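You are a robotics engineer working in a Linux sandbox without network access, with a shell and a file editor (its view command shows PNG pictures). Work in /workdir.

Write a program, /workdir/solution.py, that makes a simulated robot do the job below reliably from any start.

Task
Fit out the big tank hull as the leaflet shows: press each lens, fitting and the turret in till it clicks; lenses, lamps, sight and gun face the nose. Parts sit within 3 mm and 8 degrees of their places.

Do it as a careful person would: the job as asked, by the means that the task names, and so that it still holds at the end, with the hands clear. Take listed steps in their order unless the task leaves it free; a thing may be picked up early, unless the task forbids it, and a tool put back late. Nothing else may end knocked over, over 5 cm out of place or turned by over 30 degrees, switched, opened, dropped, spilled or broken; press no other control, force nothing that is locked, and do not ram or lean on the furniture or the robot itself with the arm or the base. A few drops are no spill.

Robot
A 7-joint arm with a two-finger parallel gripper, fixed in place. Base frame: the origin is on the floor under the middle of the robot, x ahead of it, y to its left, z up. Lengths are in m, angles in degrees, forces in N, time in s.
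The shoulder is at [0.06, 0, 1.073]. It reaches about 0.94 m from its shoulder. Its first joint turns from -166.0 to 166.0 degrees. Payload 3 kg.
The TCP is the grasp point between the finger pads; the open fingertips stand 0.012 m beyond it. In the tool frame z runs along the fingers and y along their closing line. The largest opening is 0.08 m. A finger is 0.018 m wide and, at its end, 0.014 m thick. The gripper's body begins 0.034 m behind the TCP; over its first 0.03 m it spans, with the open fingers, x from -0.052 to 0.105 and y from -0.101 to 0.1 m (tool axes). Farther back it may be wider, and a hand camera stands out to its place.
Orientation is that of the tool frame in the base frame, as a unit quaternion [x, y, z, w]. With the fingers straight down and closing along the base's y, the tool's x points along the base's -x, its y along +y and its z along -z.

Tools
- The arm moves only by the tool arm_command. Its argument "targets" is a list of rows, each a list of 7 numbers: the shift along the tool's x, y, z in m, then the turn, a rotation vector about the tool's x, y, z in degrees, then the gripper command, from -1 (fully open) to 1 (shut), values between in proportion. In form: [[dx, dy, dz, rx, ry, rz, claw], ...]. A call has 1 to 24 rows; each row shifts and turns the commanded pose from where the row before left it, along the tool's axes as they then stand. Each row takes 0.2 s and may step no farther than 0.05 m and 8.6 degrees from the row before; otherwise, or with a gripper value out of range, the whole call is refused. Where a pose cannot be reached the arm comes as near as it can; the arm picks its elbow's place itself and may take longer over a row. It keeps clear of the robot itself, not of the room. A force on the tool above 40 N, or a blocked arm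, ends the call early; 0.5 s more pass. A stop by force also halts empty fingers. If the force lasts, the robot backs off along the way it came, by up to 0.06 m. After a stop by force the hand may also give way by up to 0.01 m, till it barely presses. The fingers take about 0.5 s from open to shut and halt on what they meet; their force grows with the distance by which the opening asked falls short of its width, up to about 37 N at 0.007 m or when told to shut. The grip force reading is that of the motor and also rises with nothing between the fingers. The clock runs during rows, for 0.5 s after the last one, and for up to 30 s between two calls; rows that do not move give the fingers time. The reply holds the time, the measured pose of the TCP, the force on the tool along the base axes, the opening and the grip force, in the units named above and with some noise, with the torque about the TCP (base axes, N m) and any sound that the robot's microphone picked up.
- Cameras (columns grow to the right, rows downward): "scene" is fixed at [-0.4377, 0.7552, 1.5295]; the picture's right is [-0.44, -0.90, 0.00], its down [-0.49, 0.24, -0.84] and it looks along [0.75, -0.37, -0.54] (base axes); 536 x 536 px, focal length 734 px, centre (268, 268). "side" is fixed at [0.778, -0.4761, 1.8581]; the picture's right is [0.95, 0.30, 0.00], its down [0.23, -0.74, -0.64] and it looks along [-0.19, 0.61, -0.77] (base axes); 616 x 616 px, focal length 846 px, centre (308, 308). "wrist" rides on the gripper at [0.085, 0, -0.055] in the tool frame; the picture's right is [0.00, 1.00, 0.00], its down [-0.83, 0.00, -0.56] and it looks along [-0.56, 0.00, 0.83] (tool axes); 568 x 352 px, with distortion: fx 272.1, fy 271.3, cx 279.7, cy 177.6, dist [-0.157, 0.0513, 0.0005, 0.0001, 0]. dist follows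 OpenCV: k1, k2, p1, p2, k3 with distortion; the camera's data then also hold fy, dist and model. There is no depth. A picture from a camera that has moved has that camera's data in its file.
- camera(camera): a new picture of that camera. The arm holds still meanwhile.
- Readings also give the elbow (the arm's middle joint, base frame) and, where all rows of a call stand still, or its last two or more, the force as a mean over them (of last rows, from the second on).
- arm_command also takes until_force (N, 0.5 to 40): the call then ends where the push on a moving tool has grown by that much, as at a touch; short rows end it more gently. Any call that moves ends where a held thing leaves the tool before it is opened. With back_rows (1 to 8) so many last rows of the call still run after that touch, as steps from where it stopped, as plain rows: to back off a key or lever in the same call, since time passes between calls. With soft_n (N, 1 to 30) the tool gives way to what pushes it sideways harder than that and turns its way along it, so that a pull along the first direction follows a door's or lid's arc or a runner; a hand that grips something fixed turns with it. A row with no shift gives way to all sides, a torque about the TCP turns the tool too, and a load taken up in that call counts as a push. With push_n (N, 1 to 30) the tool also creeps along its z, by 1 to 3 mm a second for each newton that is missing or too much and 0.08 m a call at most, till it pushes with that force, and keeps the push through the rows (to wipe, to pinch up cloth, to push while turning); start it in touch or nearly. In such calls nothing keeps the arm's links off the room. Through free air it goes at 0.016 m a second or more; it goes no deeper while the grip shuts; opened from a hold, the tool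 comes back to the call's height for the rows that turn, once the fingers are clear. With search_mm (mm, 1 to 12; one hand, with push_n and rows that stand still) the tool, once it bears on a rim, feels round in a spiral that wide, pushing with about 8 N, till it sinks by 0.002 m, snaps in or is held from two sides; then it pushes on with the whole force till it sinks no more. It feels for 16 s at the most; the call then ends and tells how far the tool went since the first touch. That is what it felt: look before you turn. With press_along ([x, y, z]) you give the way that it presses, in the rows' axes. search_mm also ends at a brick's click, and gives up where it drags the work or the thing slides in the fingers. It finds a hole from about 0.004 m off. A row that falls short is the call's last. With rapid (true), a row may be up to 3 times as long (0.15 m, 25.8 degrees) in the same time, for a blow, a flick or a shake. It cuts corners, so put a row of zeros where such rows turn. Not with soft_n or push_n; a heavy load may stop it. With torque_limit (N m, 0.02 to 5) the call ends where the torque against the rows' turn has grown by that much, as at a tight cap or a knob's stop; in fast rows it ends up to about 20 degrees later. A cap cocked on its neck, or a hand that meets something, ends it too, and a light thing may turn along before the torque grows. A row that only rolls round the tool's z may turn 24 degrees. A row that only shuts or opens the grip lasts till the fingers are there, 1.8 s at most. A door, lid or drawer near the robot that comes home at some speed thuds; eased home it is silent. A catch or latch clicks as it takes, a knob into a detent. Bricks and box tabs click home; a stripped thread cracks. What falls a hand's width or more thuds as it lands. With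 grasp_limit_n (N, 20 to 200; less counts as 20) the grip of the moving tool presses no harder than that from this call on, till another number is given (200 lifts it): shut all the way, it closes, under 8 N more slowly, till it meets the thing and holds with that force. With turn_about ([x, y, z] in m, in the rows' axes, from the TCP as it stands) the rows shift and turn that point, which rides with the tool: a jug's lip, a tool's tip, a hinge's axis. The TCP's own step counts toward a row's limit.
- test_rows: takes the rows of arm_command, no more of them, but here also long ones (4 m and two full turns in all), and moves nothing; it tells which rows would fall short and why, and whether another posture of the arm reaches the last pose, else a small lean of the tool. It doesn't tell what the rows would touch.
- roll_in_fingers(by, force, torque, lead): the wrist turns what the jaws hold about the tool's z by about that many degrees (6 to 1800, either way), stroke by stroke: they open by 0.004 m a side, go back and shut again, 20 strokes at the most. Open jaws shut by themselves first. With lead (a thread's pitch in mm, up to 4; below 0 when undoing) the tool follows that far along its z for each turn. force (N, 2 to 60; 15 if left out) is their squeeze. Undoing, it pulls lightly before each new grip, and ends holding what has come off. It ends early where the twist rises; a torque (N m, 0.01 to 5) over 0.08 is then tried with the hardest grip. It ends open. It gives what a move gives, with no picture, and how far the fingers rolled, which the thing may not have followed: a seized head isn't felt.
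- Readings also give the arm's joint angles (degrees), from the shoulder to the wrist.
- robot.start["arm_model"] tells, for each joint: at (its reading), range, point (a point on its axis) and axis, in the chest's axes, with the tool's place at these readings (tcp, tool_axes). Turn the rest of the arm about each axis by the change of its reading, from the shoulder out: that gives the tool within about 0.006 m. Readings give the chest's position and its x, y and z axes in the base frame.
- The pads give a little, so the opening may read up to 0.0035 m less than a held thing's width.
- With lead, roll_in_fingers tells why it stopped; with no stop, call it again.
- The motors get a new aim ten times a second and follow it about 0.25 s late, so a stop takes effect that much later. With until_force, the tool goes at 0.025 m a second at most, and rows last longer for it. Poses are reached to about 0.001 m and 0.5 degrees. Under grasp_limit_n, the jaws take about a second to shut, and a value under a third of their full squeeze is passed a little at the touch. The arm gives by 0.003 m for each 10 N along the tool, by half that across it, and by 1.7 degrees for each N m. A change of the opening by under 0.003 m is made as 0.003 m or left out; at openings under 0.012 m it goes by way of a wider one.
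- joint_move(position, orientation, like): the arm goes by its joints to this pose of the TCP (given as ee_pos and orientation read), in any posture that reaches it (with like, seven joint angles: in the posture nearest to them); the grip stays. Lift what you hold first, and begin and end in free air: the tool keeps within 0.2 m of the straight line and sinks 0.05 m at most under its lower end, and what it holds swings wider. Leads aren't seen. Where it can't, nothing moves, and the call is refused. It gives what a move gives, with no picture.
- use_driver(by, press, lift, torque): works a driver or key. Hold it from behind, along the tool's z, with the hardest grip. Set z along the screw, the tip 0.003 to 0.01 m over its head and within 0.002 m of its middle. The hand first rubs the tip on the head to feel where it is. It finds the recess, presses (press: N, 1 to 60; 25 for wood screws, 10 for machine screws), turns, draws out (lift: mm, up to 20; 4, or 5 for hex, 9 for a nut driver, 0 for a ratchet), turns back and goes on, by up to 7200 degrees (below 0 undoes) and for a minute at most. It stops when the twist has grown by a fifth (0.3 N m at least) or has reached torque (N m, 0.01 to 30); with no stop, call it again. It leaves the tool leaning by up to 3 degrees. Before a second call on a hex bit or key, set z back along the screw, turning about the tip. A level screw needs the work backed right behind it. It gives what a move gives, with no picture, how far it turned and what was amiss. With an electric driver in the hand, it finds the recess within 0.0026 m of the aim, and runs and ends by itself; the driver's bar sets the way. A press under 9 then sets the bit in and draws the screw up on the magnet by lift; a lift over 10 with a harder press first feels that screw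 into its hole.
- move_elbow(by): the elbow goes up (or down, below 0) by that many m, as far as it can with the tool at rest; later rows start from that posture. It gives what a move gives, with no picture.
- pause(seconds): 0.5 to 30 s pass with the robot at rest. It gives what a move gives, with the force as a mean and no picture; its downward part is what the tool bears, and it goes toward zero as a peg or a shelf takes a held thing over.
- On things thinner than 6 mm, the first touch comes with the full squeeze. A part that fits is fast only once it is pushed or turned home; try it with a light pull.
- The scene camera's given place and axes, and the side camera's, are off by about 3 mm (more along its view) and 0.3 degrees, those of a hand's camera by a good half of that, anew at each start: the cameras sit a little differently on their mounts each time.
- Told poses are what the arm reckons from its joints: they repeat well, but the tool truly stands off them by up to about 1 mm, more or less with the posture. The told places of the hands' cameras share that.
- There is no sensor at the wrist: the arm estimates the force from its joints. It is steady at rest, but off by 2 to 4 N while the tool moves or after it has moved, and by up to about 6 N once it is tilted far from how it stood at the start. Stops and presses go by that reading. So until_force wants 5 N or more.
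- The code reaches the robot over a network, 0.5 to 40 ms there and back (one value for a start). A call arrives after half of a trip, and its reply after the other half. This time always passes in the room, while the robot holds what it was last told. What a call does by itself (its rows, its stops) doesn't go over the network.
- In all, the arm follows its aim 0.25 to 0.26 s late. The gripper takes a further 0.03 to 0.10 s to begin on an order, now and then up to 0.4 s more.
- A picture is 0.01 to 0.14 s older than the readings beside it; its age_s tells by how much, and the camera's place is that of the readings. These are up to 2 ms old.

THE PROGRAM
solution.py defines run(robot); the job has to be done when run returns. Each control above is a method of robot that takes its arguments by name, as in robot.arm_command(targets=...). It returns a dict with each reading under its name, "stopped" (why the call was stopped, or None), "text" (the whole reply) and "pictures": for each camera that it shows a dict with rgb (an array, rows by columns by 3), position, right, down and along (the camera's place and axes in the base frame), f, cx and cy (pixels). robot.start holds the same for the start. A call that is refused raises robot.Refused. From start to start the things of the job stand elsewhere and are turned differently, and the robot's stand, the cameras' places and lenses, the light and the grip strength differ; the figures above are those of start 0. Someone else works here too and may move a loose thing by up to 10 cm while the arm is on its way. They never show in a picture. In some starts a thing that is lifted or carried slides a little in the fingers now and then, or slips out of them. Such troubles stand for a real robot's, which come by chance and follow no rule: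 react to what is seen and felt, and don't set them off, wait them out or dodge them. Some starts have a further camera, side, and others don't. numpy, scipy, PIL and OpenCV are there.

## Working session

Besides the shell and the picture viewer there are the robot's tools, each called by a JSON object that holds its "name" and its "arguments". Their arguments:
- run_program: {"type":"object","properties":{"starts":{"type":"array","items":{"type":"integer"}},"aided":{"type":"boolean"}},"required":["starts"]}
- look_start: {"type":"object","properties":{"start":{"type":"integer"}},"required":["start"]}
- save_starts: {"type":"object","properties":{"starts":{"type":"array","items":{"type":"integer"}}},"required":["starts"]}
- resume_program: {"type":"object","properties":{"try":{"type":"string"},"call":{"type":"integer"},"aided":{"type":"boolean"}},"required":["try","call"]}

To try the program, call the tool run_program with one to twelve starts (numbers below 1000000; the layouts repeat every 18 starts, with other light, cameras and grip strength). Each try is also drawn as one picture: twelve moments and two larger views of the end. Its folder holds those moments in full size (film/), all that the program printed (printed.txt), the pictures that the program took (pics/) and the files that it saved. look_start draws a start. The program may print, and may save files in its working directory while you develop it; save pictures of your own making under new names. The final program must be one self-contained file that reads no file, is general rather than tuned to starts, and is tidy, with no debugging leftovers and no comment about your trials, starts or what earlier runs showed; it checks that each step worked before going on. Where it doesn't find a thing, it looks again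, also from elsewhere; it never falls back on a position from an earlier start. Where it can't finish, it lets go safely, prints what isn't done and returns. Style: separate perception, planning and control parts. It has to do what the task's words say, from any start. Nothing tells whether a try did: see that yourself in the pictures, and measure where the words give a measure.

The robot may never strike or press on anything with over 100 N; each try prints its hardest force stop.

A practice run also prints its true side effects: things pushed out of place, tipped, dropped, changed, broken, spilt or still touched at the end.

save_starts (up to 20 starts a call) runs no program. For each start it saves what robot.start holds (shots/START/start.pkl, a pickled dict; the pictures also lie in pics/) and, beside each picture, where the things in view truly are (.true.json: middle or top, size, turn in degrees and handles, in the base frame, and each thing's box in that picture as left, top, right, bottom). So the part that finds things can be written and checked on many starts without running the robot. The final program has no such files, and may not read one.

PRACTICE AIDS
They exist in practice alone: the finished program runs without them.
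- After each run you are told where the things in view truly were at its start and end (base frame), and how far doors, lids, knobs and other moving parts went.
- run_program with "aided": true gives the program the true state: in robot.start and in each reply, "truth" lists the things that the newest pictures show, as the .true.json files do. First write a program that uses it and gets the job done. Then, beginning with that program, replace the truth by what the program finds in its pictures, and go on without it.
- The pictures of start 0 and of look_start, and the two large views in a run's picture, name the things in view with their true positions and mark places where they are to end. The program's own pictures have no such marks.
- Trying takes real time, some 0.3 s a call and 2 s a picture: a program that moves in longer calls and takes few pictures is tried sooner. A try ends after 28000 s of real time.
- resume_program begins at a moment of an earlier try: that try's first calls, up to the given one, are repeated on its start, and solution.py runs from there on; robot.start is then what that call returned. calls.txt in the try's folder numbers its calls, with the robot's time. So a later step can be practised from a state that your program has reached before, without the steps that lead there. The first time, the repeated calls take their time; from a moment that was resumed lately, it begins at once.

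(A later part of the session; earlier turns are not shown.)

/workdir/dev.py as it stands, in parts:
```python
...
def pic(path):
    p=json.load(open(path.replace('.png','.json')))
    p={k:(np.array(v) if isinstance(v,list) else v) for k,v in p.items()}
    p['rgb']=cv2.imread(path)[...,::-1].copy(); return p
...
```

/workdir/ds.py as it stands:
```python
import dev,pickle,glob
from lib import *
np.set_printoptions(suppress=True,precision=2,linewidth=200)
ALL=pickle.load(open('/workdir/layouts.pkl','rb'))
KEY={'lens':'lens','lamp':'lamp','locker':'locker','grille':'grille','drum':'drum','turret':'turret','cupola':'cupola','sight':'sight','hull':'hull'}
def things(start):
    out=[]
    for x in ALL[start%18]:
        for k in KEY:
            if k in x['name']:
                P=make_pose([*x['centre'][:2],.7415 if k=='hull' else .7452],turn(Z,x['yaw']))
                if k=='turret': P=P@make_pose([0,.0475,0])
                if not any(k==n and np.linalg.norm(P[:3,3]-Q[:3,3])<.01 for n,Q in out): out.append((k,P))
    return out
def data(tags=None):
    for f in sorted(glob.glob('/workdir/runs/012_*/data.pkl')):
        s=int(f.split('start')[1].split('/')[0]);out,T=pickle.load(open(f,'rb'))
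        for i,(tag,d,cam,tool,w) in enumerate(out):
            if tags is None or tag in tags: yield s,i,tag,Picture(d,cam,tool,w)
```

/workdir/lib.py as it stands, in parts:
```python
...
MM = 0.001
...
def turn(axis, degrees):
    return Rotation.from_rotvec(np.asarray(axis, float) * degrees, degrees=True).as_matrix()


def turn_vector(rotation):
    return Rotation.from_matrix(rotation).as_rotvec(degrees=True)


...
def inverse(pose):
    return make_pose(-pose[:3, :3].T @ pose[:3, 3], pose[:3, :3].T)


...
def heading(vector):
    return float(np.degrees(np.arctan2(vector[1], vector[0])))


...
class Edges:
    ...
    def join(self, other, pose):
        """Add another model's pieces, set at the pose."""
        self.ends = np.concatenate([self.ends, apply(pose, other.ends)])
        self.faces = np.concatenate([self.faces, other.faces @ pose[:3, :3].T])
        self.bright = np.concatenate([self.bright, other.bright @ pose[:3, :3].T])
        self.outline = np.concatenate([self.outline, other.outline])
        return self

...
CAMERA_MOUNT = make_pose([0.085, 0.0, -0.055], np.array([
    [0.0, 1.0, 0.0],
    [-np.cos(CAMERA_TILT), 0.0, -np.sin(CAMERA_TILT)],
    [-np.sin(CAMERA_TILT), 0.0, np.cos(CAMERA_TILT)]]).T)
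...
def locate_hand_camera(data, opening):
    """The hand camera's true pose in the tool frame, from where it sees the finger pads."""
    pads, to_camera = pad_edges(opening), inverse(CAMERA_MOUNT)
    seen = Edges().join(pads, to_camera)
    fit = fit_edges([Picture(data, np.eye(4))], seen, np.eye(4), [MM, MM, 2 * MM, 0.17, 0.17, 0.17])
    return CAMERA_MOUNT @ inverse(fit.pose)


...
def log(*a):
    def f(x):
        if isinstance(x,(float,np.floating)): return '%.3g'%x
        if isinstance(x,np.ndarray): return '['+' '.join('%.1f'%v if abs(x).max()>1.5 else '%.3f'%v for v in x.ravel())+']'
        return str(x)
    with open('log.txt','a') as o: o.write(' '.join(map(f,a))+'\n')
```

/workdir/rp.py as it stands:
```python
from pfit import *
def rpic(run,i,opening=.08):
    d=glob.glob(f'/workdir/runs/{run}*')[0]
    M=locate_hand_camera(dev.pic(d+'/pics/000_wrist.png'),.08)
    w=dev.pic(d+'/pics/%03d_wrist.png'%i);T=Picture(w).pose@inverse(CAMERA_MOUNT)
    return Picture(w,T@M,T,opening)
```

{"name": "run_program", "arguments": {"starts": [29,43,46,40]}}

```text
start 29: the program ran to its end; ended at 349 s after 343 calls; force stops 0; side effects: none; picture: runs/016_start29/film.png
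truly, at the start (base frame, m): big tank hull middle [0.674, 0.337, 0.769], turned -44.0 degrees; foil lens block middle [0.491, 0.422, 0.752], turned -45.0 degrees; foil lens block middle [0.723, 0.161, 0.752], turned -45.0 degrees; model headlamp middle [0.441, 0.478, 0.753], turned -57.0 degrees; model headlamp middle [0.77, 0.123, 0.753], turned -29.0 degrees; big stowage locker middle [0.551, 0.475, 0.752], turned -46.0 degrees; big stowage locker middle [0.763, 0.219, 0.752], turned -43.0 degrees; engine grille middle [0.494, 0.538, 0.752], turned -54.0 degrees; engine grille middle [0.816, 0.272, 0.752], turned -35.0 degrees; model fuel drum middle [0.611, 0.535, 0.756], turned -43.0 degrees; model fuel drum middle [0.86, 0.324, 0.756], turned -44.0 degrees; big gun turret middle [0.895, 0.192, 0.767], turned -39.0 degrees; foil gun sight middle [0.819, 0.08, 0.753], turned -44.0 degrees; round cupola middle [0.558, 0.595, 0.751], turned -49.0 degrees
truly, at the end (base frame, m): big tank hull middle [0.672, 0.336, 0.769], turned -44.0 degrees; foil lens block middle [0.613, 0.312, 0.8], turned -44.0 degrees; foil lens block middle [0.651, 0.276, 0.8], turned -44.0 degrees; model headlamp middle [0.579, 0.306, 0.8], turned -45.0 degrees; model headlamp middle [0.646, 0.242, 0.8], turned -44.0 degrees; big stowage locker middle [0.635, 0.369, 0.801], turned -44.0 degrees; big stowage locker middle [0.707, 0.299, 0.801], turned -44.0 degrees; engine grille middle [0.697, 0.393, 0.8], turned -44.0 degrees; engine grille middle [0.728, 0.362, 0.8], turned -44.0 degrees; model fuel drum middle [0.729, 0.425, 0.797], turned -44.0 degrees; model fuel drum middle [0.759, 0.395, 0.797], turned -45.0 degrees; big gun turret middle [0.632, 0.294, 0.804], turned -44.0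 degrees; foil gun sight middle [0.651, 0.329, 0.827], turned -44.0 degrees; round cupola middle [0.683, 0.331, 0.825], turned -51.0 degrees; blue kitting tray middle [0.839, 0.202, 0.747], turned -39.0 degrees; blue kitting tray middle [0.525, 0.512, 0.747], turned -49.0 degrees
missing: []

start 43: the program ran to its end; ended at 368 s after 376 calls; force stops 0; side effects: big sight is still touched; big sight does not stay where it was left; picture: runs/016_start43/film.png
truly, at the start (base frame, m): big tank hull middle [0.654, 0.384, 0.769], turned -51.0 degrees; foil lens block middle [0.454, 0.45, 0.752], turned -24.0 degrees; foil lens block middle [0.718, 0.153, 0.752], turned -52.0 degrees; model headlamp middle [0.388, 0.485, 0.753], turned -36.0 degrees; model headlamp middle [0.76, 0.109, 0.753], turned -36.0 degrees; big stowage locker middle [0.492, 0.52, 0.752], turned -25.0 degrees; big stowage locker middle [0.765, 0.205, 0.752], turned -50.0 degrees; engine grille middle [0.417, 0.56, 0.752], turned -33.0 degrees; engine grille middle [0.825, 0.251, 0.752], turned -42.0 degrees; model fuel drum middle [0.527, 0.598, 0.756], turned -22.0 degrees; model fuel drum middle [0.875, 0.297, 0.756], turned -51.0 degrees; big gun turret middle [0.893, 0.162, 0.767], turned -46.0 degrees; foil gun sight middle [0.803, 0.061, 0.753], turned -51.0 degrees; round cupola middle [0.457, 0.635, 0.751], turned -28.0 degrees
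truly, at the end (base frame, m): big tank hull middle [0.653, 0.384, 0.769], turned -51.0 degrees; foil lens block middle [0.592, 0.368, 0.8], turned -51.0 degrees; foil lens block middle [0.624, 0.327, 0.8], turned -52.0 degrees; model headlamp middle [0.557, 0.365, 0.8], turned -51.0 degrees; model headlamp middle [0.615, 0.294, 0.8], turned -51.0 degrees; big stowage locker middle [0.62, 0.422, 0.801], turned -51.0 degrees; big stowage locker middle [0.683, 0.343, 0.801], turned -51.0 degrees; engine grille middle [0.685, 0.437, 0.8], turned -51.0 degrees; engine grille middle [0.712, 0.403, 0.8], turned -51.0 degrees; model fuel drum middle [0.72, 0.465, 0.797], turned -51.0 degrees; model fuel drum middle [0.747, 0.432, 0.797], turned -50.0 degrees; big gun turret middle [0.608, 0.348, 0.804], turned -52.0 degrees; foil gun sight middle [0.633, 0.381, 0.83], turned -51.0 degrees; round cupola middle [0.664, 0.378, 0.825], turned 77.0 degrees; leaflet middle [0.824, 0.545, 0.883], turned -47.0 degrees; blue kitting tray middle [0.455, 0.546, 0.747], turned -28.0 degrees
Setback: the grille was not where it had been
Setback: the grille was not where it had been
Setback: the sight did not go in

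start 46: the program ran to its end; ended at 440 s after 394 calls; force stops 0; side effects: none; picture: runs/016_start46/film.png
truly, at the start (base frame, m): big tank hull middle [0.669, 0.305, 0.769], turned 149.0 degrees; foil lens block middle [0.463, 0.387, 0.752], turned -35.0 degrees; foil lens block middle [0.7, 0.066, 0.752], turned -51.0 degrees; model headlamp middle [0.405, 0.434, 0.753], turned -47.0 degrees; model headlamp middle [0.742, 0.023, 0.753], turned -35.0 degrees; big stowage locker middle [0.513, 0.449, 0.752], turned -36.0 degrees; big stowage locker middle [0.746, 0.119, 0.752], turned -49.0 degrees; engine grille middle [0.447, 0.503, 0.752], turned -44.0 degrees; engine grille middle [0.804, 0.166, 0.752], turned -41.0 degrees; model fuel drum middle [0.563, 0.519, 0.756], turned -33.0 degrees; model fuel drum middle [0.854, 0.213, 0.756], turned -50.0 degrees; big gun turret middle [0.874, 0.078, 0.767], turned -45.0 degrees; foil gun sight middle [0.786, -0.025, 0.753], turned -50.0 degrees; round cupola middle [0.501, 0.569, 0.751], turned -39.0 degrees
truly, at the end (base frame, m): big tank hull middle [0.669, 0.303, 0.769], turned 148.0 degrees; foil lens block middle [0.677, 0.366, 0.8], turned 149.0 degrees; foil lens block middle [0.721, 0.339, 0.8], turned 149.0 degrees; model headlamp middle [0.675, 0.401, 0.8], turned 149.0 degrees; model headlamp middle [0.753, 0.352, 0.8], turned 149.0 degrees; big stowage locker middle [0.627, 0.332, 0.801], turned -32.0 degrees; big stowage locker middle [0.713, 0.278, 0.801], turned -32.0 degrees; engine grille middle [0.619, 0.266, 0.8], turned -32.0 degrees; engine grille middle [0.657, 0.242, 0.8], turned -32.0 degrees; model fuel drum middle [0.597, 0.227, 0.797], turned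 -31.0 degrees; model fuel drum middle [0.632, 0.205, 0.797], turned -32.0 degrees; big gun turret middle [0.699, 0.352, 0.804], turned 148.0 degrees; foil gun sight middle [0.688, 0.314, 0.827], turned 148.0 degrees; round cupola middle [0.657, 0.305, 0.825], turned -77.0 degrees; leaflet middle [0.826, 0.472, 0.883], turned -45.0 degrees; blue kitting tray middle [0.82, 0.094, 0.747], turned -45.0 degrees
missing: []

start 40: the program ran to its end; ended at 374 s after 343 calls; force stops 0; side effects: none; picture: runs/016_start40/film.png
truly, at the start (base frame, m): big tank hull middle [0.663, 0.305, 0.769], turned 124.0 degrees; foil lens block middle [0.452, 0.383, 0.752], turned -53.0 degrees; foil lens block middle [0.718, 0.12, 0.752], turned -46.0 degrees; model headlamp middle [0.411, 0.446, 0.753], turned -65.0 degrees; model headlamp middle [0.764, 0.081, 0.753], turned -30.0 degrees; big stowage locker middle [0.519, 0.427, 0.752], turned -54.0 degrees; big stowage locker middle [0.76, 0.177, 0.752], turned -44.0 degrees; engine grille middle [0.472, 0.498, 0.752], turned -62.0 degrees; engine grille middle [0.814, 0.229, 0.752], turned -36.0 degrees; model fuel drum middle [0.587, 0.477, 0.756], turned -51.0 degrees; model fuel drum middle [0.859, 0.28, 0.756], turned -45.0 degrees; big gun turret middle [0.891, 0.147, 0.767], turned -40.0 degrees; foil gun sight middle [0.812, 0.037, 0.753], turned -45.0 degrees; round cupola middle [0.543, 0.544, 0.751], turned -57.0 degrees
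truly, at the end (base frame, m): big tank hull middle [0.663, 0.306, 0.769], turned 124.0 degrees; foil lens block middle [0.696, 0.36, 0.8], turned 125.0 degrees; foil lens block middle [0.725, 0.317, 0.8], turned 124.0 degrees; model headlamp middle [0.708, 0.392, 0.8], turned 124.0 degrees; model headlamp middle [0.76, 0.316, 0.8], turned 124.0 degrees; big stowage locker middle [0.636, 0.348, 0.801], turned -55.0 degrees; big stowage locker middle [0.693, 0.265, 0.801], turned -56.0 degrees; engine grille middle [0.602, 0.291, 0.8], turned -56.0 degrees; engine grille middle [0.627, 0.255, 0.8], turned -56.0 degrees; model fuel drum middle [0.566, 0.265, 0.797], turned 124.0 degrees; model fuel drum middle [0.589, 0.23, 0.797], turned -57.0 degrees; big gun turret middle [0.711, 0.338, 0.804], turned 124.0 degrees; foil gun sight middle [0.685, 0.307, 0.827], turned 124.0 degrees; round cupola middle [0.653, 0.312, 0.825], turned -74.0 degrees; leaflet middle [0.871, 0.485, 0.883], turned -43.0 degrees; blue kitting tray middle [0.836, 0.159, 0.747], turned -40.0 degrees
missing: []
```

```bash
cd /workdir && cat > summ.py <<'EOF'
import sys,re,glob
num=lambda l:[float(x) for x in re.findall(r'-?\d+\.?\d*(?:e-?\d+)?',l)]
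for f in sorted(glob.glob('runs/%s*/log.txt'%sys.argv[1])):
    out=[];last=None;kind=''
    for l in open(f):
        t=l.split()
        if l.startswith('floor'): out.append('z'+t[1])
        elif re.match(r'[a-z]+ \[',l): kind=t[0][:3]
        elif l.startswith('    p'): last=num(l)
        elif t[0]=='pressed':
            v=num(l);F=sum(x*x for x in last[6:9])**.5
            if t[1]=='False' or F>25 or max(map(abs,v))>1.2: out.append('%s %s F%.0f (%.1f %.1f %.1f)'%(kind,t[1][0],F,*v))
        elif t[0]=='inhand':
            v=num(l)
            if v[-2]<.5 or (v[-3]>1.8 and v[-1]>v[-2]): out.append('%s inhand m%.1f %.2f/%.2f (%.1f %.1f %.0f)'%(kind,v[-3],v[-2],v[-1],v[10],v[12],v[14]))
        elif t[0]=='hull' and (float(t[1])<.68 or max(map(abs,num(l)[2:]))>2.5): out.append(kind+' '+l.strip())
        elif t[0] in('THUMB','SLID','SETBACK','staging') or (t[0]=='!' and 'snap' not in l and 'as much as was asked' not in l) or (t[0]=='seek' and kind): out.append(kind+' '+(t[0] if t[0]=='staging' else l.strip()[:70]))
    print(f.split('/')[1][4:],' | '.join(out))
EOF
python3 summ.py 016; awk '/^sight/{n++} n>=1' runs/016_start43/log.txt | cut -c1-150 | awk '/^    p/{k++; if(k%3) next} {print}' | head -30; grep -B3 -A3 "SETBACK the grille" runs/016_start43/log.txt | cut -c1-150
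```

```text
start29 z742.0 | dru T F12 (0.8 0.5 -1.2) | dru T F18 (0.3 -0.1 -1.5) | tur staging | tur inhand m0.0 0.00/0.00 (-0.0 0.0 0)
start40 z740.8 | len inhand m1.1 0.40/0.52 (2.7 -1.6 4) | lam inhand m0.5 0.45/0.60 (-0.3 -1.1 -3) | dru T F17 (0.3 0.1 -1.8) | tur staging | tur inhand m0.0 0.00/0.00 (-0.0 -0.0 0)
start43 z742.7 | len inhand m0.7 0.41/0.66 (1.6 -0.0 4) | len T F18 (-0.4 0.5 2.0) | len T F16 (-0.1 -0.9 1.4) | loc T F16 (-0.5 -0.4 1.3) | gri T F11 (-1.3 -1.5 0.9) | gri SETBACK the grille was not where it had been | gri SETBACK the grille was not where it had been | dru inhand m6.5 0.45/0.56 (1.0 2.6 0) | dru hull 0.617 196 [0.489 -0.079 -1.118] | tur staging | tur inhand m0.1 0.48/0.48 (0.1 0.1 -2) | cup F F32 (1.2 -0.2 0.9) | cup THUMB True [0.984 0.372 0.610] | sig F F33 (-0.2 0.4 4.1) | sig inhand m0.6 0.50/0.76 (-2.8 1.4 -2) | sig F F32 (0.4 0.2 4.7) | sig SETBACK the sight did not go in
start46 z740.9 | len staging | len inhand m0.9 0.35/0.59 (1.8 -1.7 4) | len T F19 (0.7 -0.0 -1.8) | len T F15 (0.4 1.0 -1.2) | lam staging | lam inhand m0.4 0.43/0.40 (0.5 -1.7 -2) | lam T F15 (0.2 0.3 -1.4) | lam inhand m0.4 0.45/0.42 (0.8 -1.9 -3) | lam T F17 (-0.1 0.6 -1.6) | gri T F17 (0.3 0.5 -1.2) | dru T F17 (0.4 0.2 -2.4) | tur staging | tur inhand m6.3 0.40/0.60 (6.7 -0.3 -2) | tur SLID | tur T F18 (0.8 1.4 -1.8) | cup T F17 (0.5 0.5 -1.3) | sig staging | sig T F18 (1.1 1.5 -1.2)
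sight [801.4 60.3 746.2] (1, np.float64(0.0141), 0)
  stock sight 0.72
  close look 0.722 0.771 1.31 [800.9 59.7 746.1] -51.9 [17.8 55.1 -18.5 74.6 19.1 53.2 -41.4]
  gripped 13 [0.406 0.341 -0.478] [0.433 0.150 -0.046] [-0.2 2.1 -1.5]
  inhand 0.833 12 [-0.325 -0.024 -0.402] [-0.002 0.027 -0.006] 1 12 [-2.7 0.0 1.6] [0.004 -1.094 0.003] 0.891 0.609 0.753
  hull 0.787 423 [1.452 -1.003 0.203]
  lined up 1.9 0.12 [49.1 39.7 -18.2 94.5 15.4 48.3 -14.2]
    p [0.0 0.0 -4.8] [-0.2 0.2 -1.6] [-2.3 -0.1 5.5] 13
    p [-0.6 -0.0 -9.6] [-0.2 0.2 -1.7] [-3.4 -1.0 13.8] 13
    p [-1.6 -0.4 -14.4] [-0.3 0.2 -1.8] [-3.2 -1.4 20.9] 13
    p [-2.7 -0.9 -19.2] [-0.3 0.2 -2.0] [-3.3 -1.7 29.3] 13
    eased [-0.4 0.2 -1.9] [-0.5 1.0 3.5]
  pressed False [-0.2 0.4 4.1]
  inhand 0.667 12 [-0.385 0.037 -0.167] [0.001 0.491 0.011] 1 12 [-2.8 -0.0 1.4] [0.0 -1.5 -0.0] 0.614 0.497 0.761
  hull 0.784 403 [-1.148 0.682 -0.733]
  lined up 1.88 0.257 [48.6 40.2 -17.5 93.9 14.6 48.6 -13.6]
    p [0.0 0.0 -3.2] [-0.3 0.6 -1.7] [-2.2 0.1 3.7] 13
    p [-0.7 -0.0 -8.0] [-0.4 0.5 -1.8] [-2.7 -0.7 11.7] 13
    p [-1.6 -0.4 -12.8] [-0.4 0.5 -1.9] [-3.7 -2.1 18.5] 13
    p [-2.8 -1.2 -17.6] [-0.4 0.4 -2.0] [-4.7 -3.7 26.9] 13
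    eased [-0.7 0.3 -2.0] [-1.5 1.2 3.6]
  pressed False [0.4 0.2 4.7]
SETBACK the sight did not go in
grille [416.8 559.4 746.1] (0, np.float64(0.0262), 0)
  stock -grille 0.52 cupola 0.55 +grille 0.63
  close look 0.52 1.56 0.482 [415.5 558.5 746.1] -32.5 [66.6 40.3 -9.9 100.2 10.0 40.4 -6.0]
SETBACK the grille was not where it had been
grille [411.3 557.5 746.3] (2, np.float64(0.0262), 0)
  stock -grille 0.57 cupola 0.72 +grille 0.89
  close look 0.57 1.69 0.194 [412.3 558.8 746.2] 57.3 [50.9 39.5 7.5 101.2 -7.5 39.9 -85.0]
SETBACK the grille was not where it had been
grille [416.4 559.7 746.1] (0, np.float64(0.0262), 0)
  stock grille 0.78 cupola 0.61
  close look 0.777 0.257 0.0301 [416.4 559.5 746.0] 147 [66.7 40.3 -10.1 100.2 10.4 40.2 -6.2]
```

```bash
cd /workdir && cat > err.py <<'EOF'
from ds import *
import sys,re
num=lambda l:[float(x) for x in re.findall(r'-?\d+\.?\d*(?:e-?\d+)?',l)]
for f in sorted(glob.glob('runs/%s*/log.txt'%sys.argv[1])):
    s=int(f.split('start')[1].split('/')[0]);T=things(s);out=[]
    M=locate_hand_camera(dev.pic(f.replace('log.txt','pics/000_wrist.png')),.08);D=M@inverse(CAMERA_MOUNT)
    w=dev.pic(f.replace('log.txt','pics/000_wrist.png'))
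    for l in open(f):
        if re.match(r'[a-z]+ \[',l): kind=l.split()[0]
        if 'close look' in l:
            v=num(l);p=np.array(v[3:6])*MM
            d,P=min(((np.linalg.norm(P[:2,3]-p[:2]),P) for k,P in T if k==kind),key=lambda x:x[0])
            if d<.006:
                e=turn(Z,-heading(p-[.06,0,0]))@(p-P[:3,3])*1e3;out.append('%s(%.1f %.1f)'%(kind[:3],e[0],e[1]))
    print(s,'z%.1f'%v[5],'f%.0f'%w['f'],'mount',(M-CAMERA_MOUNT)[:3,3]*1e3,turn_vector(D[:3,:3]),' '.join(out))
EOF
python3 err.py 016; python3 err.py 015;  python3 err.py 014
```

```text
29 z745.5 f272 mount [ 3.16  0.25 -2.51] [ 0.07  0.04 -0.07] len(0.4 -0.6) len(0.2 -0.2) lam(-0.1 0.2) lam(-0.1 -0.2) loc(0.2 -0.3) loc(0.4 0.0) gri(0.1 0.9) gri(1.2 -0.1) dru(0.9 1.1) dru(0.3 -0.6) tur(0.0 0.9) cup(0.4 -0.3) sig(0.4 1.0)
40 z744.4 f272 mount [ 0.96 -0.15 -2.1 ] [ 0.01 -0.02  0.03] len(0.7 0.3) len(-1.0 0.1) lam(0.5 0.5) lam(-0.8 -0.1) loc(-0.0 -0.6) loc(0.1 -0.1) gri(0.4 -0.5) gri(0.3 -0.2) dru(0.9 0.0) dru(0.2 0.7) tur(1.3 0.6) cup(0.7 -0.0) sig(0.2 0.6)
43 z746.1 f272 mount [-2.43 -0.33  2.71] [-0.04  0.01 -0.01] len(-1.5 -1.1) len(-1.7 -0.5) lam(-1.5 -0.5) lam(-2.3 -0.5) loc(-1.3 -0.5) loc(-0.5 -0.0) gri(-2.7 -1.0) gri(-2.1 0.5) gri(-3.5 3.3) gri(-0.7 0.2) dru(0.2 0.3) dru(-1.3 -1.0) tur(-3.3 -1.3) cup(-2.2 0.1) sig(-2.2 -1.1)
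46 z744.7 f272 mount [ 0.33  0.22 -2.37] [ 0.08 -0.05 -0.06] len(0.2 0.4) len(-1.8 0.8) len(-0.9 0.3) lam(0.3 1.0) lam(-0.2 0.0) lam(-0.6 0.6) loc(0.3 0.5) loc(0.8 0.3) gri(1.1 0.6) gri(0.4 0.1) dru(0.7 0.3) dru(-0.4 -0.1) tur(0.9 0.3) cup(-0.0 0.4) sig(-0.1 0.8) sig(-1.9 -0.8)
37 z745.8 f272 mount [-0.25 -0.09  0.49] [ 0.04 -0.03 -0.04] len(-1.2 0.3) len(0.7 0.2) lam(-0.2 -0.4) lam(0.9 0.2) loc(-0.7 -0.0) loc(-0.1 -0.1) gri(-0.3 0.3) gri(-0.2 -0.2) dru(0.6 0.4)
38 z746.3 f272 mount [ 0.08 -0.96  0.87] [-0.01  0.03  0.02] len(-0.7 -1.1) len(-0.9 -0.8) lam(-0.9 -1.4) lam(-0.6 -0.4) loc(-0.3 -0.9) loc(-0.5 -0.2) gri(-0.7 -0.6) gri(0.2 0.2) dru(-0.3 -0.4)
41 z745.5 f272 mount [-0.36  0.09  1.1 ] [ 0.    0.03 -0.07] len(-0.3 0.0) len(-0.8 0.4) lam(-0.8 -0.3) lam(-1.0 0.7) loc(-0.4 -0.0) loc(-0.5 0.4) gri(-0.5 0.0) gri(0.2 0.1) dru(-0.9 0.4)
43 z744.0 f272 mount [-2.43 -0.33  2.71] [-0.04  0.01 -0.01] len(0.1 -0.6) len(0.2 -0.2)
46 z745.2 f272 mount [ 0.33  0.22 -2.37] [ 0.08 -0.05 -0.06] len(-0.3 0.3) len(-1.1 0.8) len(0.2 -0.3)
36 z745.0 f272 mount [-0.52  0.79  2.31] [-0.05  0.08 -0.  ] len(0.1 0.5) len(-0.1 -0.6) lam(-0.5 -0.3) lam(-0.5 0.1) loc(0.8 0.5) loc(0.4 -0.3) dru(1.2 0.2) dru(0.1 0.2) tur(0.4 2.1) cup(-0.7 -0.4) sig(-0.7 0.1)
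```

```bash
cd /workdir && cat > hz.py <<'EOF'
from rp import *
import sys,re
num=lambda l:[float(x) for x in re.findall(r'-?\d+\.?\d*(?:e-?\d+)?',l)]
for f in sorted(glob.glob('runs/%s*/log.txt'%sys.argv[1])):
    z=None;zs=[]
    for l in open(f):
        if l.startswith('floor'): z=num(l)[0]
        if l.startswith('  hull') and z and float(l.split()[1])>.6: z+=num(l)[4];zs.append(z)
    print(f.split('/')[1],'mean %.1f sd %.1f'%(np.mean(zs),np.std(zs)),np.round(np.array(zs)-740,1))
EOF
python3 hz.py 016; grep -m1 "^  hull" runs/016_*/log.txt
```

```text
016_start29 mean 742.1 sd 0.2 [1.8 2.  2.1 2.1 2.4 2.1 2.1 2.  2.2 2.3 1.9 2.2 2.2]
016_start40 mean 741.3 sd 0.4 [0.8 0.7 1.2 1.2 1.3 0.9 1.6 1.2 2.1 1.8 1.2 1.6 1.2]
016_start43 mean 741.0 sd 0.4 [0.3 1.1 1.5 0.9 0.8 1.2 1.2 1.9 0.8 1.4 0.8 0.6 1.1 1.3 0.6]
016_start46 mean 741.8 sd 0.2 [2.  1.5 2.  1.4 1.8 1.5 1.5 1.9 1.7 1.9 2.2 1.7 1.9]
runs/016_start29/log.txt:  hull 0.922 943 [-0.045 -0.066 -0.506]
runs/016_start40/log.txt:  hull 0.855 929 [-0.475 0.663 -0.831]
runs/016_start43/log.txt:  hull 0.805 971 [-0.050 -0.547 0.972]
runs/016_start46/log.txt:  hull 0.865 846 [-0.136 0.836 -0.940]
```

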